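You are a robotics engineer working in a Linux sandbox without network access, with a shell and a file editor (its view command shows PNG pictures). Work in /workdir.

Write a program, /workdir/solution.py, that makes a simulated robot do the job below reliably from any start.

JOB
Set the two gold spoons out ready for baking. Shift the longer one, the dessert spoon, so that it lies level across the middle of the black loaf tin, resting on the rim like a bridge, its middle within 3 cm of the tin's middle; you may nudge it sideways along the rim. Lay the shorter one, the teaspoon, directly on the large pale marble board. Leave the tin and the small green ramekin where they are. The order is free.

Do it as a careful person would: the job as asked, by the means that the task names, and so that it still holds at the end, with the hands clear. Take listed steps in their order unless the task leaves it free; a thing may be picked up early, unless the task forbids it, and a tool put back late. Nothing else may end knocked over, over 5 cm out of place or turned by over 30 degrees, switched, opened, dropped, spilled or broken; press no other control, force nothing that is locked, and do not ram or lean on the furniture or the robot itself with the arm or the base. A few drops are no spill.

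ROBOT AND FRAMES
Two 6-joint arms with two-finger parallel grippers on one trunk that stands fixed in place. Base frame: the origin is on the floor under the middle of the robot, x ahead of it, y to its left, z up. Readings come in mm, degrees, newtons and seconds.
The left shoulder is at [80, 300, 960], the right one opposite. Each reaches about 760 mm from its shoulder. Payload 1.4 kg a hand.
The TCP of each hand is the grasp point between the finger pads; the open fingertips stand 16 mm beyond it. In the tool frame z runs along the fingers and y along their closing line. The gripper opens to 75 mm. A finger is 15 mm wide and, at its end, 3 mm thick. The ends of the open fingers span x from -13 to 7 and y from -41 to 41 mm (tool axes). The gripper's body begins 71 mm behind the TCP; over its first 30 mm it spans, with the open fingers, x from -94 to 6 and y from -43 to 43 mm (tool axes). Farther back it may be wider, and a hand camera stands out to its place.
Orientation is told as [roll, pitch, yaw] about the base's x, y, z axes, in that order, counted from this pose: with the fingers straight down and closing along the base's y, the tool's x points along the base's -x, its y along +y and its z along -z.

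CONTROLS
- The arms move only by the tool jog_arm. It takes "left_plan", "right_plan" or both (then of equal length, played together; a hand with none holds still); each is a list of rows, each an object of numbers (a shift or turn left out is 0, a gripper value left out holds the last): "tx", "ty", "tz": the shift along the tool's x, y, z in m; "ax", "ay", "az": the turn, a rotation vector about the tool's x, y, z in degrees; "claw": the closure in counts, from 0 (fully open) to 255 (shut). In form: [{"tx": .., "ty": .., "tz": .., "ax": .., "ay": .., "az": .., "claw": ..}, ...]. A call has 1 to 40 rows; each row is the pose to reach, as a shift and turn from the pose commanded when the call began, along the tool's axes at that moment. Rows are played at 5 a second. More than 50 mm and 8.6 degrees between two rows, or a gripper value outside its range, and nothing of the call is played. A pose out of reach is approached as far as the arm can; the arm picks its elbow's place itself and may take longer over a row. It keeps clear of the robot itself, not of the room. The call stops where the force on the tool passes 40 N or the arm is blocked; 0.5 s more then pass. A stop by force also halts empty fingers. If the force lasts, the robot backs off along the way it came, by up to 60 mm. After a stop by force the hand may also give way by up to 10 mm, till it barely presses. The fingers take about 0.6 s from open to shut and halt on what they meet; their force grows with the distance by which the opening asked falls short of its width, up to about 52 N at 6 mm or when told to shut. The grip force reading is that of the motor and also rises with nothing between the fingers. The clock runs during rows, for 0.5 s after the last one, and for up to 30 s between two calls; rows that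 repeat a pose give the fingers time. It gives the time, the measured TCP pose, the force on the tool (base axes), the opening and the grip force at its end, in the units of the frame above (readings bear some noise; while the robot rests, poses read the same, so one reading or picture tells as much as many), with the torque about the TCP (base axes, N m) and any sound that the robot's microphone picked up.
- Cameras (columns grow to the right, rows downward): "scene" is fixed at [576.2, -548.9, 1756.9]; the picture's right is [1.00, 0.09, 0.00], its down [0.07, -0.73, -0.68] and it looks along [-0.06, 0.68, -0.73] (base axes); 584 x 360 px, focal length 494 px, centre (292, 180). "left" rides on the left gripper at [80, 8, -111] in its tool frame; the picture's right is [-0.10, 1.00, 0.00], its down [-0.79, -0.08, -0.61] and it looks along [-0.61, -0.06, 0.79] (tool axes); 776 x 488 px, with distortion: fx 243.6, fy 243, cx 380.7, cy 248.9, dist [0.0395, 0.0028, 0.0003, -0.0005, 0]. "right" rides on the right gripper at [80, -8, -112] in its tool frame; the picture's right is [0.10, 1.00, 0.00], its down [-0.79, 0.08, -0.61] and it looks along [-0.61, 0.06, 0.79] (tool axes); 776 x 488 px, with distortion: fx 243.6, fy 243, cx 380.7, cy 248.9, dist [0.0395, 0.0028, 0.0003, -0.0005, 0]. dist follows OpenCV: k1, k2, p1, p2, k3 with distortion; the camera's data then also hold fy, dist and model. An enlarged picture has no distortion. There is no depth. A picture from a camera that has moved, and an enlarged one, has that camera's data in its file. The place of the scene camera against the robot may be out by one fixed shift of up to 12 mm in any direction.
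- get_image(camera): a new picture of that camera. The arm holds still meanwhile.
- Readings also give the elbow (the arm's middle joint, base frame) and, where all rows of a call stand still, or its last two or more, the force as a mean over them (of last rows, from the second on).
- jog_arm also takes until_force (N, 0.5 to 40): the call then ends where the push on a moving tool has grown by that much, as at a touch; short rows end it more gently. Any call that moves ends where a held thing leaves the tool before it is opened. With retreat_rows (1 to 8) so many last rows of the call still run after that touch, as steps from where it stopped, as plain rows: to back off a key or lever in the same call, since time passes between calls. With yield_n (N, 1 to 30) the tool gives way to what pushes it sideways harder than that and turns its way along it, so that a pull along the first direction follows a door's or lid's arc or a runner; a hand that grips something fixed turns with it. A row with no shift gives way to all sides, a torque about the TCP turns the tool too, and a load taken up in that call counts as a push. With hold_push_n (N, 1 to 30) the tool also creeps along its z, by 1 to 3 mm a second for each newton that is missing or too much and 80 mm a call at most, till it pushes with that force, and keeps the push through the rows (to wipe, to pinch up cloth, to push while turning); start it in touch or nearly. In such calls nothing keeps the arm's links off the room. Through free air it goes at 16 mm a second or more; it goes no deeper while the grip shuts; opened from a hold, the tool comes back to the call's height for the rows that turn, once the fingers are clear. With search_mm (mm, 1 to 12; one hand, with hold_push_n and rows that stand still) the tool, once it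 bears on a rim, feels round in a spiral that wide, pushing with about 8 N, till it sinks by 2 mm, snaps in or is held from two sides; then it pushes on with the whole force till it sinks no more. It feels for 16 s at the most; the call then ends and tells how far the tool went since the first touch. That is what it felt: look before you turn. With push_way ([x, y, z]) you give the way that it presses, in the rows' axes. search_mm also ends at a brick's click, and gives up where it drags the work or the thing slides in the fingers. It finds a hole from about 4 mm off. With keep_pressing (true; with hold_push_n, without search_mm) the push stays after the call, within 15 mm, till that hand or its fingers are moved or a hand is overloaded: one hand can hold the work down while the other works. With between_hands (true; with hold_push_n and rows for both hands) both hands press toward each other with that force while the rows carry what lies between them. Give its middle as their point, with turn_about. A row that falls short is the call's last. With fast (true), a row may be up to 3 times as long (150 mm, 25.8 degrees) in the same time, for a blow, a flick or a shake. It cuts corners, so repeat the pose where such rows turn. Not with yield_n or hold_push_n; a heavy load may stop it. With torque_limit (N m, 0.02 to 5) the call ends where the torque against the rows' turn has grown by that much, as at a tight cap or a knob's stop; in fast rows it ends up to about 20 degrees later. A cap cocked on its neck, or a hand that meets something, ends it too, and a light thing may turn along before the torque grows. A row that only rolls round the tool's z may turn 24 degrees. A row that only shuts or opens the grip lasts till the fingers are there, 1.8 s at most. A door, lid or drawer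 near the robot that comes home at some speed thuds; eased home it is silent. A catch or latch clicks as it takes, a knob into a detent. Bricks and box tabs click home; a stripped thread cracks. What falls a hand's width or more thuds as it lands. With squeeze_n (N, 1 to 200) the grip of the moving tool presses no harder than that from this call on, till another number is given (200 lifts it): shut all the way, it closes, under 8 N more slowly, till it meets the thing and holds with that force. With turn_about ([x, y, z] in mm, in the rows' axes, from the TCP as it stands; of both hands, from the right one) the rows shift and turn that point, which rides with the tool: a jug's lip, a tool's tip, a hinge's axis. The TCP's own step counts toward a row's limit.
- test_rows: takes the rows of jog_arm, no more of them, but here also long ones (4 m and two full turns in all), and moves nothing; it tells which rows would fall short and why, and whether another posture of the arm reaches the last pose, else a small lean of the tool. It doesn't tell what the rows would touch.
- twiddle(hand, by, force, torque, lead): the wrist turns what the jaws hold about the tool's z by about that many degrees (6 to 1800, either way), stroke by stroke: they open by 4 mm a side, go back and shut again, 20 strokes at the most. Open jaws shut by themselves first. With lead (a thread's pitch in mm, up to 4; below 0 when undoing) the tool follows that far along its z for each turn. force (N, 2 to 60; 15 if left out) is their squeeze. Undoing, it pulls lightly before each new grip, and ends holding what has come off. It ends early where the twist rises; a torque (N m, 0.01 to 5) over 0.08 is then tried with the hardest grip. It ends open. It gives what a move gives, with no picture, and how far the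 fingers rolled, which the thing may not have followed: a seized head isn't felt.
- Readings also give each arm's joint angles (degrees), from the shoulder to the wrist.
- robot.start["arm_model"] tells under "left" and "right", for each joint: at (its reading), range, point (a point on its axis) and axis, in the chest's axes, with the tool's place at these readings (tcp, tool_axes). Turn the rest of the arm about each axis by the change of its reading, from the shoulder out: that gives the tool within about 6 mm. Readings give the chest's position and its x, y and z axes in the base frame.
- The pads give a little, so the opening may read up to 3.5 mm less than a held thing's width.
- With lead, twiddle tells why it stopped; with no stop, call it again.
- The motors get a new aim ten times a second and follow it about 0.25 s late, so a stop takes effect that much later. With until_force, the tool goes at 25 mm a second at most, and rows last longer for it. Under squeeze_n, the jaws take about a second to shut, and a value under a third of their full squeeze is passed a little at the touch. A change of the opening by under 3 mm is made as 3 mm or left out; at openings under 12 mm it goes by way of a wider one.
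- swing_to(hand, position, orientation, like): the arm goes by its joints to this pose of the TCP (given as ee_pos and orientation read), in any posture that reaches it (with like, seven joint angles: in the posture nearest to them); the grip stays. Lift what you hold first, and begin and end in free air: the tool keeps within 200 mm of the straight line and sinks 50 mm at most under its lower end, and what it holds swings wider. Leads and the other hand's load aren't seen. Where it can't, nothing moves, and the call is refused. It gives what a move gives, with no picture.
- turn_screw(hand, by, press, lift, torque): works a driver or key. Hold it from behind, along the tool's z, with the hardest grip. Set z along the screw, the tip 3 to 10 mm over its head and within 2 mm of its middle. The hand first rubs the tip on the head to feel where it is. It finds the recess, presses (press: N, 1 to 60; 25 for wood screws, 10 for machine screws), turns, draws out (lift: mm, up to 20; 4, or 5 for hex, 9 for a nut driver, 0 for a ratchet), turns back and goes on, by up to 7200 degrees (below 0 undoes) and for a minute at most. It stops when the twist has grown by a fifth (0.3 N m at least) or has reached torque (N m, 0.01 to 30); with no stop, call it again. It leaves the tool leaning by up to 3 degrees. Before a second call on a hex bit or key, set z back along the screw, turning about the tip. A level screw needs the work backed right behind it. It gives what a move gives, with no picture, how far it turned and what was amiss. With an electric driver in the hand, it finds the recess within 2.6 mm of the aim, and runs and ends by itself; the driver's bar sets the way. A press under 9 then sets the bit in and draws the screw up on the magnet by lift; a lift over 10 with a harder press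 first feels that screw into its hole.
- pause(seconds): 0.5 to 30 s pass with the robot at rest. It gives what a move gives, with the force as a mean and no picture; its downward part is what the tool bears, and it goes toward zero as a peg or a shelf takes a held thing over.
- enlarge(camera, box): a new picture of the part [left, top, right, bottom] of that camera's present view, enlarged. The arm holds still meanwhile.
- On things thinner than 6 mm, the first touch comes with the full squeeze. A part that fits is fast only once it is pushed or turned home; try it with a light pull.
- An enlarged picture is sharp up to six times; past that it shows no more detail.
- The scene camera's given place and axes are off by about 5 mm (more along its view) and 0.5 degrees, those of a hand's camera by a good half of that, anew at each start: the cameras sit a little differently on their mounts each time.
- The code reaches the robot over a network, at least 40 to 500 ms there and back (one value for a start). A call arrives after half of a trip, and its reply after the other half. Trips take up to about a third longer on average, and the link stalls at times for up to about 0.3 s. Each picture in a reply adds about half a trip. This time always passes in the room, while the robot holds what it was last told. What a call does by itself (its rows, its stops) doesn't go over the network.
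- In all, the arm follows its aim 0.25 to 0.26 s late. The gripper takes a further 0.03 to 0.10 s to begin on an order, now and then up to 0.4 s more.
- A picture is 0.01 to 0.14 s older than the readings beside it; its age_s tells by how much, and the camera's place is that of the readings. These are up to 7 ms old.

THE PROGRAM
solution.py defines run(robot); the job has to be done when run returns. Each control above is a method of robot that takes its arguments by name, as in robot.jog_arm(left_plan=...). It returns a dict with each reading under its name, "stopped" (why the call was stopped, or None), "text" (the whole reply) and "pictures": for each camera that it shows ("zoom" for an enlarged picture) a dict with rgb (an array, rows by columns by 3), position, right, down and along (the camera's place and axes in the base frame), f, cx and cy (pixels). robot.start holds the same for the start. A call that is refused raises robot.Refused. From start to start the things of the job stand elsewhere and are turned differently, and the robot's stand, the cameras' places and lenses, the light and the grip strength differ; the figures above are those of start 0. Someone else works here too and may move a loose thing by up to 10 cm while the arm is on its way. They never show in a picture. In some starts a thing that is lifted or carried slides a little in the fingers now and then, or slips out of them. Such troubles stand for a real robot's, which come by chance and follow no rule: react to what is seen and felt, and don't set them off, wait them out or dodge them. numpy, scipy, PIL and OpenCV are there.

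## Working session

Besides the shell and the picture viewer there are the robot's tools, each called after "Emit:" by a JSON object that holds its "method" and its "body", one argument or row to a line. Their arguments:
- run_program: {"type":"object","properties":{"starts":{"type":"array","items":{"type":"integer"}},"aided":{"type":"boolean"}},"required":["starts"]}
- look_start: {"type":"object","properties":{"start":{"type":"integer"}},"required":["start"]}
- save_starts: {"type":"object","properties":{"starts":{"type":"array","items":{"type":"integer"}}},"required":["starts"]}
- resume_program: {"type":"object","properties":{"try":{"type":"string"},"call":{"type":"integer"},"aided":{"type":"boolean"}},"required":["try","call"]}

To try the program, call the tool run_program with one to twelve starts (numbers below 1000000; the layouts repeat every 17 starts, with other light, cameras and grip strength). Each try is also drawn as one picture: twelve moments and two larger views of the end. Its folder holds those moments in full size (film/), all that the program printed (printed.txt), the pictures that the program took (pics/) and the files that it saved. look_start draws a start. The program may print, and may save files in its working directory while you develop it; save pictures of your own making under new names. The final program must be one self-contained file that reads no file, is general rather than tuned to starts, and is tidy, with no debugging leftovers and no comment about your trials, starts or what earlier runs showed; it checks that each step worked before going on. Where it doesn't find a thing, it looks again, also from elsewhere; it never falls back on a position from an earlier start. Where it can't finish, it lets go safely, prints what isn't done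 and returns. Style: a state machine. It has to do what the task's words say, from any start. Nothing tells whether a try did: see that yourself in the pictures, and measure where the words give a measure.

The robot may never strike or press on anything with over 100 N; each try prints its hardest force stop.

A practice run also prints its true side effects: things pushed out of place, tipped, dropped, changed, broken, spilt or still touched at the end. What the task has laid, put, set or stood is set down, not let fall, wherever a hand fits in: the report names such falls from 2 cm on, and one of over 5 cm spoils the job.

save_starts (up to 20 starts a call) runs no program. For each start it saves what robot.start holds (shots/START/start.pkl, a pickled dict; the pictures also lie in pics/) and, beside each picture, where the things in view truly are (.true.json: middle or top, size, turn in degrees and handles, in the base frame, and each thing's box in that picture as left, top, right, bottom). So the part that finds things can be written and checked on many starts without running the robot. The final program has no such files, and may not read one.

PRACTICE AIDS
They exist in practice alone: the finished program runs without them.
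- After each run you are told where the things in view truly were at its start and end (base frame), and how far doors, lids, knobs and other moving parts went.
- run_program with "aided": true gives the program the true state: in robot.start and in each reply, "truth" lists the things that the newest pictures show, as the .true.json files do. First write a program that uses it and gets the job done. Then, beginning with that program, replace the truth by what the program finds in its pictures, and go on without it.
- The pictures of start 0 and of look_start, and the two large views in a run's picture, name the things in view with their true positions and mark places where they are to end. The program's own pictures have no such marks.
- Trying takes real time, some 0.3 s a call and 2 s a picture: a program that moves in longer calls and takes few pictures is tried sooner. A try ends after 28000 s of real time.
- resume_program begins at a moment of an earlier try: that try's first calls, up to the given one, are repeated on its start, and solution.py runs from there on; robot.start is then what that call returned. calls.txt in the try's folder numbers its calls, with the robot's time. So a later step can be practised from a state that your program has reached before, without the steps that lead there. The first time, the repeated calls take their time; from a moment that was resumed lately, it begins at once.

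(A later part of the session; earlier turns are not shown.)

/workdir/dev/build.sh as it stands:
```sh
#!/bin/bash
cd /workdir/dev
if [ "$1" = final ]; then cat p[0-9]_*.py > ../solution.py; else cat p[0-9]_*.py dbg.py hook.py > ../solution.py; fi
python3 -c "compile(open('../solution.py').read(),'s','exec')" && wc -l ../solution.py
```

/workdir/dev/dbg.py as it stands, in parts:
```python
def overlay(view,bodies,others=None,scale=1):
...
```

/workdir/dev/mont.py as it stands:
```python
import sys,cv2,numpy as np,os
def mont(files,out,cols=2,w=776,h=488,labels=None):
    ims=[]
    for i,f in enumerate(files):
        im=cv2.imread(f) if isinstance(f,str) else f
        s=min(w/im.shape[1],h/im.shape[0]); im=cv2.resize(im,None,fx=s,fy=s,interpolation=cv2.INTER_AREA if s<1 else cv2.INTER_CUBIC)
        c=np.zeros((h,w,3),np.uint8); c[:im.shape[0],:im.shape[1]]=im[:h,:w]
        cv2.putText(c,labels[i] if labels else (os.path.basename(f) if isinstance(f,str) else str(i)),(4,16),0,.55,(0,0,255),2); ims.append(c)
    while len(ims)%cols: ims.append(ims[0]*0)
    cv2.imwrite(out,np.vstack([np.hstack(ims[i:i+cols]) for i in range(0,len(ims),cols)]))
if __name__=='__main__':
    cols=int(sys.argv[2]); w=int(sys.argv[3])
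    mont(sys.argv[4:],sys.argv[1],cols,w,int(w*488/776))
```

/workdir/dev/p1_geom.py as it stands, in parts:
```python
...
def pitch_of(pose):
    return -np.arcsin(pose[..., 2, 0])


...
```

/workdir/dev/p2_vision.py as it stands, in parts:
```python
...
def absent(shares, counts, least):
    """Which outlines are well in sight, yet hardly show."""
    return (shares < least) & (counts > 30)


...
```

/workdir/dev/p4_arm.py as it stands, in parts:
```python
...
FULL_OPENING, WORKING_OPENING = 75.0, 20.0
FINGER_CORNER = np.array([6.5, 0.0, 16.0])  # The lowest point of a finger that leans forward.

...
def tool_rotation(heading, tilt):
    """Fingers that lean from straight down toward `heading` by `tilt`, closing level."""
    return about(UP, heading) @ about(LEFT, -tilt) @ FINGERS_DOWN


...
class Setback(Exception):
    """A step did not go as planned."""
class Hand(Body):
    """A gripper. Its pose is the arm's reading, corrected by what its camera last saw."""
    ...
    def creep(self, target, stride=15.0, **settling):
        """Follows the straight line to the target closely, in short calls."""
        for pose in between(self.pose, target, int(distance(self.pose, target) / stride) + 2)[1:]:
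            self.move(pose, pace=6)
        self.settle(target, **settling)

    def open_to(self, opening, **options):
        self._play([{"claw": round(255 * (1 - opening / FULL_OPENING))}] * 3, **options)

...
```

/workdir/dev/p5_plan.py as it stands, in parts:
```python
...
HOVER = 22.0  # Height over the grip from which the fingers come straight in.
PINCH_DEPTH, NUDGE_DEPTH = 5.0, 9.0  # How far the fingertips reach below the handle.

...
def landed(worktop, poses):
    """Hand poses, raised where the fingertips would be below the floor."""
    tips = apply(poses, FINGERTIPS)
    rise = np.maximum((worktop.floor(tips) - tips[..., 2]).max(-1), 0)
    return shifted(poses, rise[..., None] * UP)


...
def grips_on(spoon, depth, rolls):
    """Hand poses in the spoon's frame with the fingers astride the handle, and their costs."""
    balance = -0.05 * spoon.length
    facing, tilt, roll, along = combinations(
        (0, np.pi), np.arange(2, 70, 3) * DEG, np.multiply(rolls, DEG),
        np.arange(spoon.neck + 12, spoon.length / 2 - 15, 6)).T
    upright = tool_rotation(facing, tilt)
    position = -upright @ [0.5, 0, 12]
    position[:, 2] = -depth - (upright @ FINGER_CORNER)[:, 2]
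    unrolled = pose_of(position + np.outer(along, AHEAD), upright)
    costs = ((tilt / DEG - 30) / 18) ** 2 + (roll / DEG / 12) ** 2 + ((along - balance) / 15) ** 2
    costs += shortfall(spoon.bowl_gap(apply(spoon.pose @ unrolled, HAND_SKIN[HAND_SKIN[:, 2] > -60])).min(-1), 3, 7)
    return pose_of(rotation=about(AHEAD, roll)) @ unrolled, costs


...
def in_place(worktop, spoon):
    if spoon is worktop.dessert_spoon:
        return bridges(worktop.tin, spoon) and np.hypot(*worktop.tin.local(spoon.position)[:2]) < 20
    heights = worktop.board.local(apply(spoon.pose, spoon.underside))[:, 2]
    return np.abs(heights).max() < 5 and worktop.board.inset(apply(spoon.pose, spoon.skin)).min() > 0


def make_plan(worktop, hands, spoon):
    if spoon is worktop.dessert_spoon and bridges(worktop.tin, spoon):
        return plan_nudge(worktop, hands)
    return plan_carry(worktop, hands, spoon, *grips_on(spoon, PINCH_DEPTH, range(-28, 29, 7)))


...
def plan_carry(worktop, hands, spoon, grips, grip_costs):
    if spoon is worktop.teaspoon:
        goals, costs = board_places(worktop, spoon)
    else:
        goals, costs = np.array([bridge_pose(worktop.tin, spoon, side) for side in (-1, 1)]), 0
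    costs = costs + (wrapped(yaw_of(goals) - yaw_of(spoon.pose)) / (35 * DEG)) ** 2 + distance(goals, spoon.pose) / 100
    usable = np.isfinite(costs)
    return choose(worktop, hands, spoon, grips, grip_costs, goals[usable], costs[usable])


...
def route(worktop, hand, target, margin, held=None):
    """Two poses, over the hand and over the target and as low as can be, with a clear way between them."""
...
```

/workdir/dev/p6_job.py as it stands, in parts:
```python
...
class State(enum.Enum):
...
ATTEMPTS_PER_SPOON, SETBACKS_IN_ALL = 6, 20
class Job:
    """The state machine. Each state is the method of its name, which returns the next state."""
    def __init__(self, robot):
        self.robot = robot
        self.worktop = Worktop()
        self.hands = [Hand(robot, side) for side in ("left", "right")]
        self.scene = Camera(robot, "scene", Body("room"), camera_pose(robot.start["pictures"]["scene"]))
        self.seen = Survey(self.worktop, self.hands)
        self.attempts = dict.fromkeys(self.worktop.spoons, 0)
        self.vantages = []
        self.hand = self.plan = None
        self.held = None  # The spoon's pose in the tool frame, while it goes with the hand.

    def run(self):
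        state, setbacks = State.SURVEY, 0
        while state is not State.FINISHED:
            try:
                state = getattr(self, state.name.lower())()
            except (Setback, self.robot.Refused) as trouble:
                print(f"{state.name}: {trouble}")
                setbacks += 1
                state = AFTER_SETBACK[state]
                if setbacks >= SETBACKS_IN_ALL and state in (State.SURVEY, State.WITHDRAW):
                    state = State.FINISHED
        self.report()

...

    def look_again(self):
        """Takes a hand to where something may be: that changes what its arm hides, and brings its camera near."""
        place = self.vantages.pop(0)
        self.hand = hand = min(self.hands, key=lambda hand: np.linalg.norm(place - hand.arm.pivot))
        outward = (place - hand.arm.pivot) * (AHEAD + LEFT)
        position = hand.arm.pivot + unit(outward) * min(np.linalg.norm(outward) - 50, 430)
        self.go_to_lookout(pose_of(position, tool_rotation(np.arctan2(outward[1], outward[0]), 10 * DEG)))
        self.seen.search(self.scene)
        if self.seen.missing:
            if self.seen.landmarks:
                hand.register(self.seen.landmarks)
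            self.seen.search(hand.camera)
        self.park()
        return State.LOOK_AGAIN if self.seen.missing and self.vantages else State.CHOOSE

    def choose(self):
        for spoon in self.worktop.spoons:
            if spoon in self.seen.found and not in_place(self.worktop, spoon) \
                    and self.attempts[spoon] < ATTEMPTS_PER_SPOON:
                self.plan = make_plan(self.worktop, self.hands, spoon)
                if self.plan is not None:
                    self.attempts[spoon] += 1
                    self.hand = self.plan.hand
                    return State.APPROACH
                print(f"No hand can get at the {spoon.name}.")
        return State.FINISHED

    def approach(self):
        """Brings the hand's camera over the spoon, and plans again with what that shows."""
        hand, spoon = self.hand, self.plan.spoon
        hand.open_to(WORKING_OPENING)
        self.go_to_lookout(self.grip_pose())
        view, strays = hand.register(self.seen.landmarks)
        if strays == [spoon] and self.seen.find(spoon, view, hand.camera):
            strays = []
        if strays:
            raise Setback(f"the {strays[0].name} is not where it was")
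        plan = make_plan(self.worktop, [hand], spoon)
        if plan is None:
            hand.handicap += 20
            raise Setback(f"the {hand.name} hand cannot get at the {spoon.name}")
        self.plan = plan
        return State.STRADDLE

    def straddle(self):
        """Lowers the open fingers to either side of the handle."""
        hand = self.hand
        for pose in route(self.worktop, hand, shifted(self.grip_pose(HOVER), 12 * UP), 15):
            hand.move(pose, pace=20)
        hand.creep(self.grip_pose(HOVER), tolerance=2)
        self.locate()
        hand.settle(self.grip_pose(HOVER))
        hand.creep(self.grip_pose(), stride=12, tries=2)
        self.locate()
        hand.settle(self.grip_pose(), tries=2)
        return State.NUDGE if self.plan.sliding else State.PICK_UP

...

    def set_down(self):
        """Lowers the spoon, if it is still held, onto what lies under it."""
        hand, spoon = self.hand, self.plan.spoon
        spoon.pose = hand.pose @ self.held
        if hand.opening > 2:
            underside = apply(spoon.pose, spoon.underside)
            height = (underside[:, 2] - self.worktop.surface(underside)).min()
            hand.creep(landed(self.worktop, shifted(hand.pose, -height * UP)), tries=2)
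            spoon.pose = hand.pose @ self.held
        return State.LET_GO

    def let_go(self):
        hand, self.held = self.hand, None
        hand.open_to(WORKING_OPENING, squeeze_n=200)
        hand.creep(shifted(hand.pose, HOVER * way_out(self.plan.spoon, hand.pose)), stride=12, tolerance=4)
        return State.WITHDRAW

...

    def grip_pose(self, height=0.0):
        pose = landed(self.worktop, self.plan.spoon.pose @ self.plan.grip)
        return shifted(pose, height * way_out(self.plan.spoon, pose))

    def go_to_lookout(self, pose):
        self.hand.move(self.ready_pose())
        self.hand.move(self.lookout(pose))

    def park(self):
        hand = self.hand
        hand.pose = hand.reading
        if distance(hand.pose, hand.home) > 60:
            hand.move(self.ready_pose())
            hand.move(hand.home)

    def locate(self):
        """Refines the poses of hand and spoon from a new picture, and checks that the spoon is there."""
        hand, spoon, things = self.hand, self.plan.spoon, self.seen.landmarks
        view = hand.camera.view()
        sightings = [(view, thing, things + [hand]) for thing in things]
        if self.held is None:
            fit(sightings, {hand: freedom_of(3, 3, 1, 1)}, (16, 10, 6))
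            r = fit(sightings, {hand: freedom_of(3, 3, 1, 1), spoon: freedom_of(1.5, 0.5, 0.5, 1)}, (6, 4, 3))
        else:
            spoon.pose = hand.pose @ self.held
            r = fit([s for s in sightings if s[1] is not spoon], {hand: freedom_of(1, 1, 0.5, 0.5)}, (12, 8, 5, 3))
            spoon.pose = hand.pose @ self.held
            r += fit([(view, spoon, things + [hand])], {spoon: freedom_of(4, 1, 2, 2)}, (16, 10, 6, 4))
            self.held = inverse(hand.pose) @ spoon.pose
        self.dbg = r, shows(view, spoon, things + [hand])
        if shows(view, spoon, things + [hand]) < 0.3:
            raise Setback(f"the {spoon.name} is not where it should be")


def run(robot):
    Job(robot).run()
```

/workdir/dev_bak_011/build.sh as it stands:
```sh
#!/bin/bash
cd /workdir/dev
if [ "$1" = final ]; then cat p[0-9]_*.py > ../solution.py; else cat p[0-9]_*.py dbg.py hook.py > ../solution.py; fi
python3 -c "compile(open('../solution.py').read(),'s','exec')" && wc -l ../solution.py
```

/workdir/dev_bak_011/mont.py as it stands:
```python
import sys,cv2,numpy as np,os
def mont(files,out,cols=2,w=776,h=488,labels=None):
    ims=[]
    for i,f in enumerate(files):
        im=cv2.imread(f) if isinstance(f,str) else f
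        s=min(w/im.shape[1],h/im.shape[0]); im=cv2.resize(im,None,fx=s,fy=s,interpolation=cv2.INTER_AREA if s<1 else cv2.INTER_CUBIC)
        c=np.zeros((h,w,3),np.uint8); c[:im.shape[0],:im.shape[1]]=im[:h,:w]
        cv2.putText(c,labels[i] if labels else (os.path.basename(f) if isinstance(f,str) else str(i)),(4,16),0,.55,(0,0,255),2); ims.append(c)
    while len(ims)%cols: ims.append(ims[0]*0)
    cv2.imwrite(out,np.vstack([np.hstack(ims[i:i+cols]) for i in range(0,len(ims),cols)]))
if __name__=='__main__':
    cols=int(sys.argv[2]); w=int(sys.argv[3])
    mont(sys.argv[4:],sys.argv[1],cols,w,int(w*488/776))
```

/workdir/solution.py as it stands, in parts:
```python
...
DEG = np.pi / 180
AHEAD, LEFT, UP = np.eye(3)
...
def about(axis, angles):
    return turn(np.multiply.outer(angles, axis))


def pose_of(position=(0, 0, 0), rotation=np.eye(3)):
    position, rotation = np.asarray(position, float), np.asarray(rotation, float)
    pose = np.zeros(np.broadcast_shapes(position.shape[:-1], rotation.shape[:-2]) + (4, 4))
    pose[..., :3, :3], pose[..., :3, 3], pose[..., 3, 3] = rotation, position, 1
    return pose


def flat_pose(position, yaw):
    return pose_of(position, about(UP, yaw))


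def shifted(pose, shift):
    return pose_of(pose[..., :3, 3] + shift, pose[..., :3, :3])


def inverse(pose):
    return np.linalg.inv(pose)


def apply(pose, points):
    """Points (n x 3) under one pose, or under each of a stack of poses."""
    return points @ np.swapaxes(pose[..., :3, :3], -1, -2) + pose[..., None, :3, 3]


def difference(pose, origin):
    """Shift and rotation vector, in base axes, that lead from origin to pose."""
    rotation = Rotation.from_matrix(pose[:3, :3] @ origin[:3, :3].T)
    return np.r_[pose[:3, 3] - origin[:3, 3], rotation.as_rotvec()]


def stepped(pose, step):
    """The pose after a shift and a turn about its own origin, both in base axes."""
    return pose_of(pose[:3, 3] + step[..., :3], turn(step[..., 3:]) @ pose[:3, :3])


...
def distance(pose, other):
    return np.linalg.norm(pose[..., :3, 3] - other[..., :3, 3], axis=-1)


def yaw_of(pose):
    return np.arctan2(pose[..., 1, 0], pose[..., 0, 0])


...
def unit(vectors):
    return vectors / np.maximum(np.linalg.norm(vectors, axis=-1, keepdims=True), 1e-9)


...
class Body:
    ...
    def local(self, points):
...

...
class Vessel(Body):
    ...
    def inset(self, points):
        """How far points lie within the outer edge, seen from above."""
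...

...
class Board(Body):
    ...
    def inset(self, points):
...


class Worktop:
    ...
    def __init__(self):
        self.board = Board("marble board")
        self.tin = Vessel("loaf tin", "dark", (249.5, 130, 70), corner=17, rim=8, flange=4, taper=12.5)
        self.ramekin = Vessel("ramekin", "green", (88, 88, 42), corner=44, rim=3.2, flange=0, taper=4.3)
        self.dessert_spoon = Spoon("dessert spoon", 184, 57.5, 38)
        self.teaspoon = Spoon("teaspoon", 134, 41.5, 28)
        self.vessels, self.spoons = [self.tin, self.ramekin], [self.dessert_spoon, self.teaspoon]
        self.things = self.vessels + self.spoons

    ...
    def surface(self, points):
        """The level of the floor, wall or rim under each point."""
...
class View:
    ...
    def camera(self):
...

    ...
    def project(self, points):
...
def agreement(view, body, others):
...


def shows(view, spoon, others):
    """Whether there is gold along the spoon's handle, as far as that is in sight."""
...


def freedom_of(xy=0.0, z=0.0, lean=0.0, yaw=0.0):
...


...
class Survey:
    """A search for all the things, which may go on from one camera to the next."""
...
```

```bash
cd /workdir/dev; python3 - <<'EOF'
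def sub(f,a,b,n=1):
    s=open(f).read(); assert s.count(a)>=1,(f,a[:60]); assert n!=1 or s.count(a)==1,(f,a[:60],s.count(a)); open(f,'w').write(s.replace(a,b))
sub('p5_plan.py','PINCH_DEPTH, NUDGE_DEPTH = 5.0, 9.0','PINCH_DEPTH, NUDGE_DEPTH = 5.0, 11.0')
sub('p5_plan.py','np.arange(2, 70, 3) * DEG','np.arange(2, 85, 3) * DEG')
sub('p5_plan.py','''    return pose_of(rotation=about(AHEAD, roll)) @ unrolled, costs
''','''    end = apply(inverse(unrolled), spoon.underside[-1:])[:, 0]
    costs[(end[:, 2] < -45) & (end[:, 0] < 14)] = np.inf  # The handle would meet the palm.
    return pose_of(rotation=about(AHEAD, roll)) @ unrolled, costs
''')
sub('p5_plan.py','range(-28, 29, 7)','range(-42, 43, 7)')
sub('p5_plan.py','''    usable = np.isfinite(costs)
    return choose(worktop, hands, spoon, grips, grip_costs, goals[usable], costs[usable])
''','''    goals, costs = goals[np.isfinite(costs)], costs[np.isfinite(costs)]
    if abs(pitch_of(spoon.pose)) > 5 * DEG:  # It may stay aslant, and level out in the fingers as it is set down.
        goals = np.concatenate([goals, goals @ pose_of(rotation=about(LEFT, pitch_of(spoon.pose)))])
        costs = np.r_[costs, costs + 2]
    return choose(worktop, hands, spoon, grips, grip_costs, goals, costs)
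''')
s=open('p6_job.py').read()
a=s.index('    def look_again'); b=s.index('    def straddle')
s=s[:a]+'''    def look_again(self):
        """Takes a hand to where something may be: that changes what its arm hides, and brings its camera near."""
        place = self.vantages.pop(0)
        self.hand = hand = self.nearest_hand(place)
        self.go_to_lookout(self.pose_before(place))
        self.seen.search(self.scene)
        if self.seen.missing:
            if self.seen.landmarks:
                hand.register(self.seen.landmarks)
            self.seen.search(hand.camera)
        self.park()
        return State.LOOK_AGAIN if self.seen.missing and self.vantages else State.CHOOSE

    def choose(self):
        """Picks the spoon to work on and the hand for it."""
        for spoon in self.worktop.spoons:
            if spoon in self.seen.found and self.attempts[spoon] < ATTEMPTS_PER_SPOON \\
                    and (spoon in self.fallen or not in_place(self.worktop, spoon)):
                self.attempts[spoon] += 1
                self.spoon, self.plan = spoon, make_plan(self.worktop, self.hands, spoon)
                self.hand = self.plan.hand if self.plan else self.nearest_hand(spoon.position)
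                return State.APPROACH
        return State.FINISHED

    def approach(self):
        """Brings the hand's camera over the spoon, and plans again with what that shows."""
        hand, spoon = self.hand, self.spoon
        hand.open_to(WORKING_OPENING)
        self.go_to_lookout(self.grip_pose() if self.plan else self.pose_before(spoon.position))
        for stray in hand.register(self.seen.landmarks):
            if stray in self.worktop.vessels:
                raise Setback(f"the {stray.name} is not where it was")
        if not self.seen.confirm(spoon, hand.camera.whole):
            raise Setback(f"the {spoon.name} is not where it was")
        self.plan = make_plan(self.worktop, [hand], spoon)
        if self.plan is None:
            self.fallen.discard(spoon)
            hand.handicap += 20
            raise Setback(f"the {hand.name} hand cannot get at the {spoon.name}")
        return State.STRADDLE

'''+s[b:]
a=s.index('    def set_down'); b=s.index('    def let_go')
s=s[:a]+'''    def set_down(self):
        """Lowers the spoon, if it is still held, till it lies level on what is under it."""
        hand, spoon = self.hand, self.spoon
        spoon.pose = hand.pose @ self.held
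        self.fallen.add(spoon)
        if hand.opening > 2:
            pinched = spoon.local(apply(hand.pose, PINCH_POINT[None]))[0] * AHEAD
            levelled = flat_pose(apply(spoon.pose, pinched[None])[0], yaw_of(spoon.pose)) @ pose_of(-pinched)
            underside = apply(levelled, spoon.underside)
            height = (underside[:, 2] - self.worktop.surface(underside)).min()
            hand.creep(landed(self.worktop, shifted(hand.pose, -height * UP)), tries=2)
            spoon.pose = shifted(levelled, -height * UP)
            self.fallen.discard(spoon)
        return State.LET_GO

'''+s[b:]
a=s.index('    def locate'); b=s.index('def run(robot)')
s=s[:a]+'''    def locate(self):
        """Refines the poses of hand and spoon from a new picture, and checks that the spoon is there."""
        hand, spoon, things = self.hand, self.spoon, self.seen.landmarks
        view = hand.camera.view()
        spoon_sighting = [(view, spoon, things + [hand])]
        sightings = [(view, thing, things + [hand]) for thing in things if thing is not spoon]
        if self.held is None:
            fit(sightings + spoon_sighting, {hand: freedom_of(3, 3, 1, 1)}, (16, 10, 6))
            fit(sightings + spoon_sighting, {hand: freedom_of(3, 3, 1, 1), spoon: freedom_of(1.5, 0.5, 0.5, 1)}, (6, 4, 3))
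            if absent(*agreement(spoon_sighting), 0.15):
                raise Setback(f"the {spoon.name} is not where it should be")
        else:
            spoon.pose = hand.pose @ self.held
            fit(sightings, {hand: freedom_of(1, 1, 0.5, 0.5)}, (12, 8, 5, 3))
            spoon.pose = hand.pose @ self.held
            fit(spoon_sighting, {spoon: freedom_of(4, 1, 2, 2)}, (16, 10, 6, 4))
            self.held = inverse(hand.pose) @ spoon.pose


'''+s[b:]
s=s.replace('''    def grip_pose(self''','''    def nearest_hand(self, place):
        return min(self.hands, key=lambda hand: np.linalg.norm(place - hand.arm.pivot) + 10 * hand.handicap)

    def pose_before(self, place):
        """A pose within easy reach from which the hand points toward a place."""
        pivot = self.hand.arm.pivot
        outward = (place - pivot) * (AHEAD + LEFT)
        position = pivot + unit(outward) * min(np.linalg.norm(outward), 520)
        return pose_of(np.r_[position[:2], place[2]], tool_rotation(np.arctan2(outward[1], outward[0]), 25 * DEG))

    def grip_pose(self''')
s=s.replace("        self.hand = self.plan = None\n","        self.fallen = set()  # Spoons that slipped from the fingers and have not been set down since.\n        self.hand = self.spoon = self.plan = None\n")
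s=s.replace("self.plan.spoon","self.spoon")
s=s.replace("                setbacks += 1\n","                setbacks += 1\n                if self.hand is not None:\n                    self.hand.handicap += 2\n")
open('p6_job.py','w').write(s)
sub('p4_arm.py','''FINGER_CORNER = np''','''PINCH_POINT = np.array([0.5, 0.0, 12.0])  # Between the ends of the pads.
FINGER_CORNER = np''')
sub('p5_plan.py','-upright @ [0.5, 0, 12]','-upright @ PINCH_POINT')
EOF
cat > hook.py <<'EOF'

# DEV HOOKS
import pickle,time
np.set_printoptions(precision=1,suppress=True,linewidth=200)
LOG=[]; TR=open('trace.txt','w')
def tr(*a): print(*a,file=TR,flush=True)
def desc(b): return f'{b.name} {b.position.round(1)} yaw {yaw_of(b.pose)/DEG:.1f} pitch {pitch_of(b.pose)/DEG:.1f}'
def _wrap():
    global fit
    play=Hand._play
    def _play(self,rows,**o):
        try: return play(self,rows,**o)
        finally:
            r=self.last
            tr('   jog',r['t'],self.name[0],len(rows),'pos',self.position,'w',self.opening,'F',np.array(r[self.name+'_force']),r['stopped'] or '', 'SHORT' if 'out of reach' in r['text'] else '', [l for l in r['text'].splitlines() if 'sound' in l.lower() or 'hear' in l.lower()] or '')
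    Hand._play=_play
    take=Hand._take
    def _take(self,r): self.last=r; take(self,r)
    Hand._take=_take
    mv=Hand.move
    def move(self,t,**k):
        d=distance(t,self.pose); mv(self,t,**k); e=difference(self.pose,t); tr('        miss',e[:3],e[3:]/DEG,'of',round(d))
    Hand.move=move
    def snap(tag,view,T,h,scale=1.5):
        cv2.imwrite(f'look{len(LOG):02}_{tag}.jpg',overlay(view,T,T+h,scale)); LOG.append(0)
    def ag(h,T): return [f'{x:.2f}/{n}' for x,n in zip(*agreement([(h.camera.whole,t,T+[h]) for t in T]))]
    loc=Job.locate
    def locate(self,*a,**k):
        try: return loc(self,*a,**k)
        finally:
            h=self.hand; e=h.error; sp=self.spoon; g=inverse(sp.pose)@h.pose; d=difference(g,self.plan.grip)
            tr(' LOOK',len(LOG),'err',e[:3],e[3:]/DEG,'grip off',d[:3],d[3:]/DEG,*ag(h,self.seen.landmarks),desc(sp))
            snap('loc',h.camera.whole,self.seen.landmarks,[h])
    Job.locate=locate
    reg=Hand.register
    def register(self,things):
        try: return reg(self,things)
        finally:
            e=self.error
            tr(' REG',len(LOG),'err',e[:3],e[3:]/DEG,*ag(self,things)); snap('reg',self.camera.whole,things,[self])
    Hand.register=register
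    notes={}; fit0=fit; sf=Survey._fit
    def _fit(self,thing,trials):
        global fit
        def f(*a):
            r=fit0(*a); notes.setdefault(thing.name[:3],[]).append('+'.join(f'{x:.2f}' for x in r[0]*r[1]/(r[1]+10))); return r
        fit=f
        try: return sf(self,thing,trials)
        finally: fit=fit0
    Survey._fit=_fit
    def flush():
        s=' | '.join(k+' '+' '.join(v) for k,v in notes.items()); notes.clear(); return s
    cf=Survey.confirm
    def confirm(self,sp,view):
        r=cf(self,sp,view); tr(' CONFIRM',len(LOG),r,flush(),desc(sp))
        ims=[overlay(v,[sp],o+[sp],1.5*488/v.rgb.shape[0]) for v,_,o in self.evidence[sp]]
        cv2.imwrite(f'look{len(LOG):02}_confirm.jpg',np.hstack([i[:730] for i in ims])); LOG.append(0); return r
    Survey.confirm=confirm
    se=Survey.search
    def search(self,cam):
        se(self,cam); w=self.worktop
        tr(' SEARCH',len(LOG),cam.name,flush())
        for b in self.found: tr('  FOUND',desc(b))
        v=cam.whole; im=overlay(v,self.landmarks,self.landmarks+self.hands,2)
        if w.board in self.found: cv2.polylines(im,[(v.project(apply(w.board.pose,np.array([[220,165,0],[220,-165,0],[-220,-165,0],[-220,165,0.]])))*2).astype(np.int32)],True,(0,255,0),1)
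        cv2.imwrite(f'look{len(LOG):02}_search.jpg',im); LOG.append(0)
    Survey.search=search
    for st in State:
        n=st.name.lower()
        if hasattr(Job,n):
            def mk(f,n):
                def g(self):
                    tr('STATE',n,'call',len(self.robot.calls)-1); t=time.process_time()
                    try: r=f(self)
                    except Setback as e: tr('  SETBACK',e); raise
                    p=self.plan
                    if n in('choose','approach') and p and r is not State.FINISHED:
                        z=p.grip[:3,2]; tr(f"  plan {p.spoon.name} {p.hand.name} cost {p.cost:.1f} tilt {np.degrees(np.arcsin(z[0])):.0f} roll {np.degrees(np.arctan2(z[1],-z[2])):.0f} along {(p.grip@[.5,0,12,1])[0]:.0f} goal",p.goal[:3,3],round(yaw_of(p.goal)/DEG),round(pitch_of(p.goal)/DEG),'margin',round(self.worktop.board.inset(apply(p.goal,p.spoon.skin)).min()))
                    if time.process_time()-t>2: tr(f'  cpu {time.process_time()-t:.1f}')
                    return r
                return g
            setattr(Job,n,mk(getattr(Job,n),n))
_wrap()
_run=run
class Spy:
    def __init__(s,r): s.r=r; s.start=r.start; s.Refused=r.Refused; s.calls=[('start',{},r.start)]
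    def __getattr__(s,n):
        def f(**k):
            r=getattr(s.r,n)(**k); s.calls.append((n,k,r)); return r
        return f
def run(robot):
    s=Spy(robot)
    try: _run(s)
    finally: pickle.dump(s.calls,open('log.pkl','wb'))
EOF
cat > drop.py <<'EOF'

# practice only: let the teaspoon go once on its way, to exercise the recovery
_init=Job.__init__
def __init__(self,robot):
    _init(self,robot); self.attempts[self.worktop.dessert_spoon]=99; self.dropped=False
Job.__init__=__init__
_carry=Job.carry
def carry(self):
    if self.dropped: return _carry(self)
    self.dropped=True; plan,hand=self.plan,self.hand
    rng=np.random.default_rng(int(abs(sum(self.robot.start['pictures']['scene']['position']))*10))
    up,over=route(self.worktop,hand,landed(self.worktop,plan.goal@plan.grip),9,plan.spoon)
    hand.creep(up,tolerance=2); d=rng.uniform(20,85); f=min(d/distance(up,over),1); tr('DROP at',d)
    hand.creep(stepped(up,difference(over,up)*f),stride=30,tolerance=3)
    hand.open_to(25); hand.open_to(0); raise Setback('test drop')
Job.carry=carry
EOF
./build.sh; cat drop.py >> ../solution.py
```

```text
1457 ../solution.py
```

Emit:
{"method": "run_program", "body": {
  "starts": [28,34,35,37]
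}}

```text
start 28: the program ran to its end; ended at 218 s after 119 calls; force stops 0; side effects: none; picture: runs/014_start28/film.png
truly, at the start (base frame, mm): dessert spoon middle [607.0, -39.0, 999.0], turned 94.0 degrees; loaf tin middle [600.0, 45.0, 961.0], turned 94.0 degrees; teaspoon middle [595.0, 246.0, 972.0], turned 94.0 degrees; marble pastry board middle [684.0, 132.0, 918.0], turned 7.0 degrees; ramekin middle [595.0, 246.0, 947.0], turned 4.0 degrees
truly, at the end (base frame, mm): dessert spoon middle [607.0, -39.0, 999.0], turned 94.0 degrees; loaf tin middle [600.0, 45.0, 961.0], turned 94.0 degrees; teaspoon middle [657.0, 269.0, 960.0], turned 18.0 degrees; marble pastry board middle [684.0, 132.0, 918.0], turned 7.0 degrees; ramekin middle [595.0, 246.0, 947.0], turned 4.0 degrees
truly, parts that move: radio volume knob turns from 0 (shut) to 210 (open) degrees: 0 at the start, 0 to 0 on the way, 0 at the end; radio tuning knob turns from 0 (shut) to 240 (open) degrees: 0 at the start, 0 to 0 on the way, 0 at the end
CARRY: test drop
APPROACH: the teaspoon is not where it was
APPROACH: the teaspoon is not where it was
APPROACH: the teaspoon is not where it was
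APPROACH: the teaspoon is not where it was
APPROACH: the teaspoon is not where it was
Not done: the dessert spoon does not lie across the middle of the tin.
Not done: the teaspoon does not lie on the board.

start 34: the program ran to its end; ended at 199 s after 123 calls; force stops 0; side effects: teaspoon was dropped, not set down; teaspoon was let fall 7 cm into its place; picture: runs/014_start34/film.png
truly, at the start (base frame, mm): dessert spoon middle [579.0, -22.0, 999.0], turned 89.0 degrees; loaf tin middle [580.0, 63.0, 961.0], turned 89.0 degrees; teaspoon middle [595.0, 263.0, 972.0], turned 89.0 degrees; marble pastry board middle [672.0, 141.0, 918.0], turned 2.0 degrees; ramekin middle [595.0, 263.0, 947.0], turned -1.0 degrees
truly, at the end (base frame, mm): dessert spoon middle [579.0, -22.0, 999.0], turned 89.0 degrees; loaf tin middle [580.0, 63.0, 961.0], turned 89.0 degrees; teaspoon middle [651.0, 319.0, 929.0], turned -132.0 degrees; marble pastry board middle [672.0, 141.0, 918.0], turned 2.0 degrees; ramekin middle [595.0, 263.0, 947.0], turned -1.0 degrees
truly, parts that move: radio volume knob turns from 0 (shut) to 210 (open) degrees: 0 at the start, 0 to 0 on the way, 0 at the end; radio tuning knob turns from 0 (shut) to 240 (open) degrees: 0 at the start, 0 to 0 on the way, 0 at the end
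CARRY: test drop
APPROACH: the teaspoon is not where it was
APPROACH: the teaspoon is not where it was
APPROACH: the teaspoon is not where it was
APPROACH: the teaspoon is not where it was
APPROACH: the teaspoon is not where it was
Not done: the dessert spoon does not lie across the middle of the tin.
Not done: the teaspoon does not lie on the board.

start 35: the program ran to its end; ended at 142 s after 87 calls; force stops 0; side effects: none; picture: runs/014_start35/film.png
truly, at the start (base frame, mm): dessert spoon middle [604.0, -178.0, 999.0], turned 121.0 degrees; loaf tin middle [560.0, -106.0, 961.0], turned 121.0 degrees; teaspoon middle [466.0, 71.0, 972.0], turned 121.0 degrees; marble pastry board middle [596.0, 9.0, 918.0], turned 34.0 degrees; ramekin middle [466.0, 71.0, 947.0], turned 31.0 degrees; radio volume knob middle [700.0, 314.0, 1042.0], turned to 0.0 degrees (shut 0.0, open 210.0); radio middle [756.0, 291.0, 972.0], turned -27.0 degrees; radio cord middle [767.0, 370.0, 964.0]; dishwasher door middle [505.0, -82.0, 524.0], turned to 0.0 degrees (shut 0.0, open 88.0); radio plug middle [766.0, 398.0, 1110.0], turned -45.0 degrees; radio tuning knob middle [807.0, 259.0, 1042.0], turned to 0.0 degrees (shut 0.0, open 240.0)
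truly, at the end (base frame, mm): dessert spoon middle [604.0, -178.0, 999.0], turned 121.0 degrees; loaf tin middle [560.0, -106.0, 961.0], turned 121.0 degrees; teaspoon middle [562.0, 154.0, 929.0], turned 101.0 degrees; marble pastry board middle [596.0, 9.0, 918.0], turned 34.0 degrees; ramekin middle [466.0, 71.0, 947.0], turned 31.0 degrees; radio volume knob middle [700.0, 314.0, 1042.0], turned to 0.0 degrees (shut 0.0, open 210.0); radio middle [756.0, 291.0, 972.0], turned -27.0 degrees; radio cord middle [767.0, 370.0, 964.0]; dishwasher door middle [505.0, -82.0, 524.0], turned to 0.0 degrees (shut 0.0, open 88.0); radio plug middle [766.0, 398.0, 1110.0], turned -45.0 degrees
truly, parts that move: radio volume knob turns from 0 (shut) to 210 (open) degrees: 0 at the start, 0 to 0 on the way, 0 at the end; dishwasher door turns from 0 (shut) to 88 (open) degrees: 0 at the start, 0 to 0 on the way, 0 at the end; radio tuning knob turns from 0 (shut) to 240 (open) degrees: 0 at the start, 0 to 0 on the way, 0 at the end
CARRY: test drop
Not done: the dessert spoon does not lie across the middle of the tin.
Done: the teaspoon lies on the board.

start 37: the program ran to its end; ended at 122 s after 84 calls; force stops 0; side effects: none; picture: runs/014_start37/film.png
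truly, at the start (base frame, mm): dessert spoon middle [578.0, -72.0, 999.0], turned -60.0 degrees; loaf tin middle [621.0, -145.0, 961.0], turned -60.0 degrees; teaspoon middle [713.0, -323.0, 972.0], turned -60.0 degrees; marble pastry board middle [583.0, -260.0, 918.0], turned -147.0 degrees; dishwasher door middle [505.0, -365.0, 524.0], turned to 0.0 degrees (shut 0.0, open 88.0); ramekin middle [713.0, -323.0, 947.0], turned -150.0 degrees
truly, at the end (base frame, mm): dessert spoon middle [578.0, -72.0, 999.0], turned -60.0 degrees; loaf tin middle [621.0, -145.0, 961.0], turned -60.0 degrees; teaspoon middle [587.0, -356.0, 929.0], turned -48.0 degrees; marble pastry board middle [583.0, -260.0, 918.0], turned -147.0 degrees; dishwasher door middle [505.0, -365.0, 524.0], turned to 0.0 degrees (shut 0.0, open 88.0); ramekin middle [713.0, -323.0, 947.0], turned -149.0 degrees
truly, parts that move: dishwasher door turns from 0 (shut) to 88 (open) degrees: 0 at the start, 0 to 0 on the way, 0 at the end; radio tuning knob turns from 0 (shut) to 240 (open) degrees: 0 at the start, 0 to 0 on the way, 0 at the end; radio volume knob turns from 0 (shut) to 210 (open) degrees: 0 at the start, 0 to 0 on the way, 0 at the end
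CARRY: test drop
Not done: the dessert spoon does not lie across the middle of the tin.
Done: the teaspoon lies on the board.
```

```bash
cd /workdir; for s in 28 34 35 37; do echo "== $s"; grep -v -e "^   jog" -e miss -e "FOUND loaf" -e "FOUND mar" -e "FOUND des" -e cpu runs/014_start$s/trace.txt | sed -n '/DROP/,$p' | grep -v "STATE \(let_go\|withdraw\|set_down\|choose\|survey\)" | cut -c1-260 | head -22; done
```

```text
== 28
DROP at 51.76602925962702
 SEARCH 5 scene loa 0.76 | ram 0.78 | des 0.91 | tea 0.12 0.00 0.04 0.00 0.03 0.03 0.69 0.35 0.39 0.46 0.48 0.39 0.41 0.18 0.27 0.20 0.11 0.22 0.30 0.20 0.00 0.16 0.07 0.23 0.24 0.26 0.25 0.25
  FOUND ramekin [594.3 255.5 917.6] yaw -0.0 pitch -0.0
  FOUND teaspoon [652.9 336.8 917.6] yaw -27.8 pitch 0.0
  plan teaspoon left cost 5.4 tilt 50 roll 0 along -2 goal [708.2 300.9 917.6] -4 0 margin 41
STATE approach call 44
 REG 6 err [-4.5 10.5 -7.5] [ 0.7 -0.4 -0. ] 0.94/87 0.86/79 0.87/31 0.02/45
 CONFIRM 7 False tea 0.72+0.00 0.34+0.42 0.43+0.41 0.40+0.38 0.37+0.36 0.44+0.45 0.39+0.47 teaspoon [652.9 336.8 917.6] yaw -27.8 pitch 0.0
  SETBACK the teaspoon is not where it was
 SEARCH 8 scene loa 0.76 | ram 0.82 | des 0.90 | tea 0.12 0.00 0.04 0.00 0.03 0.03 0.71 0.36 0.38 0.46 0.48 0.40 0.42 0.15 0.21 0.11 0.22 0.24 0.21 0.16 0.00 0.16 0.07 0.23 0.27 0.26 0.25 0.25
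  FOUND ramekin [594.4 255.7 917.6] yaw -0.0 pitch -0.0
  FOUND teaspoon [652.9 336.8 917.6] yaw -27.7 pitch 0.0
  plan teaspoon left cost 7.4 tilt 50 roll 0 along -2 goal [708.3 300.9 917.6] -4 0 margin 41
STATE approach call 59
 REG 9 err [-2.3 10.7 -8.3] [ 0.5 -0.1 -0.5] 0.96/85 0.89/80 0.87/31 0.02/45
 CONFIRM 10 False tea 0.71+0.00 0.43+0.41 0.36+0.50 0.45+0.43 0.40+0.37 0.38+0.39 0.47+0.43 teaspoon [652.9 336.8 917.6] yaw -27.7 pitch 0.0
  SETBACK the teaspoon is not where it was
 SEARCH 11 scene loa 0.76 | ram 0.83 | des 0.91 | tea 0.12 0.00 0.04 0.00 0.03 0.03 0.70 0.35 0.38 0.46 0.48 0.39 0.41 0.02 0.24 0.21 0.10 0.22 0.16 0.20 0.00 0.16 0.07 0.23 0.27 0.29 0.25 0.25
  FOUND ramekin [594.4 255.6 917.6] yaw -0.0 pitch -0.0
  FOUND teaspoon [652.9 336.8 917.6] yaw -27.8 pitch 0.0
  plan teaspoon left cost 9.4 tilt 50 roll 0 along -2 goal [708.3 300.9 917.6] -4 0 margin 41
STATE approach call 74
== 34
DROP at 56.71259925184549
 SEARCH 5 scene loa 0.82 | ram 0.89 | des 0.39 0.91 | tea 0.40 0.51 0.49 0.41 0.61 0.31 0.61 0.00 0.00 0.00 0.00 0.00 0.11 0.00 0.00 0.04 0.00 0.00 0.00 0.00 0.00 0.00 0.07 0.00 0.11 0.00 0.00 0.00
  FOUND ramekin [587.3 256.1 934.8] yaw 0.0 pitch 0.0
  FOUND teaspoon [645.4 311.9 938.3] yaw -47.2 pitch 7.9
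  plan teaspoon left cost 8.1 tilt 50 roll 7 along -2 goal [707.8 285.2 934.8] -11 0 margin 47
STATE approach call 48
 REG 6 err [-5.6 -6.8  9.9] [ 1.3 -1.9 -4.9] 0.99/90 0.97/107 0.97/33 0.23/35
 CONFIRM 7 False tea 0.54+0.27 0.23+0.27 0.43+0.22 0.20+0.24 0.15+0.26 0.21+0.26 0.26+0.14 teaspoon [645.4 311.9 938.3] yaw -47.2 pitch 7.9
  SETBACK the teaspoon is not where it was
 SEARCH 8 scene loa 0.82 | ram 0.89 | des 0.39 0.92 | tea 0.41 0.51 0.48 0.41 0.61 0.31 0.60 0.00 0.00 0.00 0.00 0.00 0.06 0.00 0.00 0.04 0.00 0.00 0.00 0.00 0.00 0.00 0.09 0.00 0.06 0.04 0.13 0.00
  FOUND ramekin [587.3 256.1 934.8] yaw 0.0 pitch 0.0
  FOUND teaspoon [645.5 311.9 938.4] yaw -47.3 pitch 8.0
  plan teaspoon left cost 10.3 tilt 50 roll 7 along -2 goal [707.8 285.2 934.8] -11 0 margin 47
STATE approach call 63
 REG 9 err [-6.  -7.   9.9] [ 1.6 -1.8 -4.7] 0.98/93 0.99/99 0.94/32 0.30/33
 CONFIRM 10 False tea 0.54+0.30 0.24+0.26 0.21+0.21 0.42+0.15 0.16+0.23 0.21+0.30 0.40+0.16 teaspoon [645.5 311.9 938.4] yaw -47.3 pitch 8.0
  SETBACK the teaspoon is not where it was
 SEARCH 11 scene loa 0.82 | ram 0.89 | des 0.39 0.92 | tea 0.41 0.51 0.48 0.42 0.61 0.31 0.61 0.00 0.00 0.00 0.00 0.00 0.11 0.00 0.00 0.04 0.00 0.00 0.00 0.00 0.00 0.00 0.08 0.06 0.06 0.00 0.00 0.00
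  FOUND ramekin [587.4 256.1 934.8] yaw 0.0 pitch 0.0
  FOUND teaspoon [646.3 310.4 937.8] yaw -48.3 pitch 9.5
  plan teaspoon left cost 13.0 tilt 53 roll 7 along -2 goal [719.5 293.6 934.8] -12 0 margin 38
STATE approach call 78
== 35
DROP at 21.602970098876764
 SEARCH 5 scene loa 0.96 | ram 0.94 | des 0.95 | tea 0.05 0.05 0.00 0.04 0.00 0.04 0.78
  FOUND ramekin [466.5  73.8 925.5] yaw 0.0 pitch -0.0
  FOUND teaspoon [489.6  83.5 967.5] yaw 54.6 pitch 0.0
  plan teaspoon left cost 5.6 tilt 32 roll -14 along -8 goal [586.3 113.4 925.5] 43 0 margin 50
STATE approach call 43
 REG 6 err [-4.9 -5.1  9.3] [-2. -3.  2.] 0.81/67 0.97/87 0.00/0 0.05/59
 CONFIRM 7 True tea 0.78+0.04 0.86+0.74 0.86+0.75 0.72+0.69 0.72+0.67 0.73+0.60 0.85+0.72 teaspoon [486.3  86.9 960.3] yaw 34.7 pitch -27.2
  plan teaspoon left cost 3.9 tilt 29 roll 0 along -7 goal [559.5 153.2 925.5] 11 0 margin 46
STATE straddle call 47
 LOOK 8 err [-5.4 -4.6  5.3] [-2.2 -2.4  1.9] grip off [-0.4 -0.2 20.4] [0.2 0.7 0. ] 0.87/84 0.94/95 0.00/0 0.96/23 teaspoon [486.1  87.2 960.3] yaw 34.6 pitch -27.2
 LOOK 9 err [-6.9 -5.7  4.3] [-3.  -3.   1.5] grip off [-2.8 -0.3 -1.1] [-1.3 -0.3 -0.2] 0.89/62 0.76/116 0.00/0 0.88/8 teaspoon [486.   87.3 960.4] yaw 34.6 pitch -27.3
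STATE pick_up call 55
STATE carry call 56
 LOOK 10 err [-6.3 -4.8  5.4] [-2.6 -3.3  1.5] grip off [ 2.2 -0.4  2.8] [0.1 1.5 0.2] 0.99/103 0.91/156 0.67/3 0.77/48 teaspoon [ 485.    89.2 1038.5] yaw 34.4 pitch -29.1
 LOOK 11 err [-6.3 -4.7  5.3] [-2.5 -3.3  1.5] grip off [ 1.1 -0.   3.3] [-0.1  1.7 -0. ] 0.23/48 0.20/136 0.00/7 0.74/46 teaspoon [558.9 154.1 965.5] yaw 10.9 pitch -1.8
 SEARCH 12 scene loa 0.96 | ram 0.90 | des 0.95 | tea 0.05 0.00 0.05 0.04 0.00 0.04 0.86
  FOUND ramekin [466.5  74.  925.4] yaw 0.0 pitch -0.0
  FOUND teaspoon [562.5 156.4 925.4] yaw 10.7 pitch 0.0
== 37
DROP at 58.46503975959643
 SEARCH 5 scene loa 0.95 | ram 0.85 | des 0.40 0.92 | tea 0.81 0.77 0.77 0.76 0.81 0.75
  FOUND ramekin [ 709.5 -316.2  923.4] yaw 0.0 pitch 0.0
  FOUND teaspoon [ 650.2 -345.4  952.7] yaw -137.2 pitch 22.8
  plan teaspoon right cost 2.9 tilt -35 roll 0 along -2 goal [ 585.5 -349.9  923.4] -137 0 margin 50
STATE approach call 42
 REG 6 err [-4.5  0.6 -6.3] [2.8 2.2 0. ] 0.95/114 0.93/59 0.93/29 0.72/54
 CONFIRM 7 True tea 0.81+0.62 0.81+0.62 0.78+0.58 0.81+0.60 0.80+0.59 0.79+0.53 teaspoon [ 650.2 -345.1  951.7] yaw -137.1 pitch 22.2
  plan teaspoon right cost 3.0 tilt -35 roll 0 along -2 goal [ 585.5 -349.9  923.4] -137 0 margin 50
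STATE straddle call 46
 LOOK 8 err [-6.5  2.9 -5.9] [ 1.8  3.2 -0.8] grip off [-0.  -3.2 19.3] [-0.2 -1.9 -1.1] 0.88/98 1.00/46 1.00/10 0.88/65 teaspoon [ 649.7 -344.6  951.6] yaw -136.7 pitch 22.2
 LOOK 9 err [-6.4  2.9 -6.1] [ 1.6  3.6 -0.6] grip off [-0.8  0.5 -1.2] [-0.2 -0.3 -0.1] 0.89/79 1.00/36 0.91/11 0.83/58 teaspoon [ 649.6 -344.7  951.6] yaw -136.8 pitch 22.2
STATE pick_up call 57
STATE carry call 58
 LOOK 10 err [-6.5  2.9 -5. ] [ 1.7  3.3 -0.7] grip off [-0.6  0.4 -1.5] [-0.1 -1.3  0.2] 0.74/109 1.00/56 0.91/11 0.95/39 teaspoon [ 650.5 -344.6  969.7] yaw -137.1 pitch 23.2
 LOOK 11 err [-6.3  3.1 -4.8] [ 1.6  2.8 -0.9] grip off [-0.3  0.1 -1.3] [-0.1 -1.3  0.4] 0.91/58 0.98/47 0.84/25 0.95/37 teaspoon [ 585.1 -350.1  952.7] yaw -137.7 pitch 1.5
 SEARCH 12 scene loa 0.95 | ram 0.83 | des 0.40 0.92 | tea 0.00 0.05 0.02 0.00 0.00 0.00 0.00 0.93
  FOUND ramekin [ 709.9 -316.2  923.5] yaw 0.0 pitch 0.0
  FOUND teaspoon [ 584.5 -348.9  923.5] yaw -137.8 pitch 0.0
```

```bash
cd /workdir; python3 dev/mont.py /tmp/m.png 1 1700 runs/014_start28/look07_confirm.jpg runs/014_start34/look07_confirm.jpg
```

```text
(no output)
```

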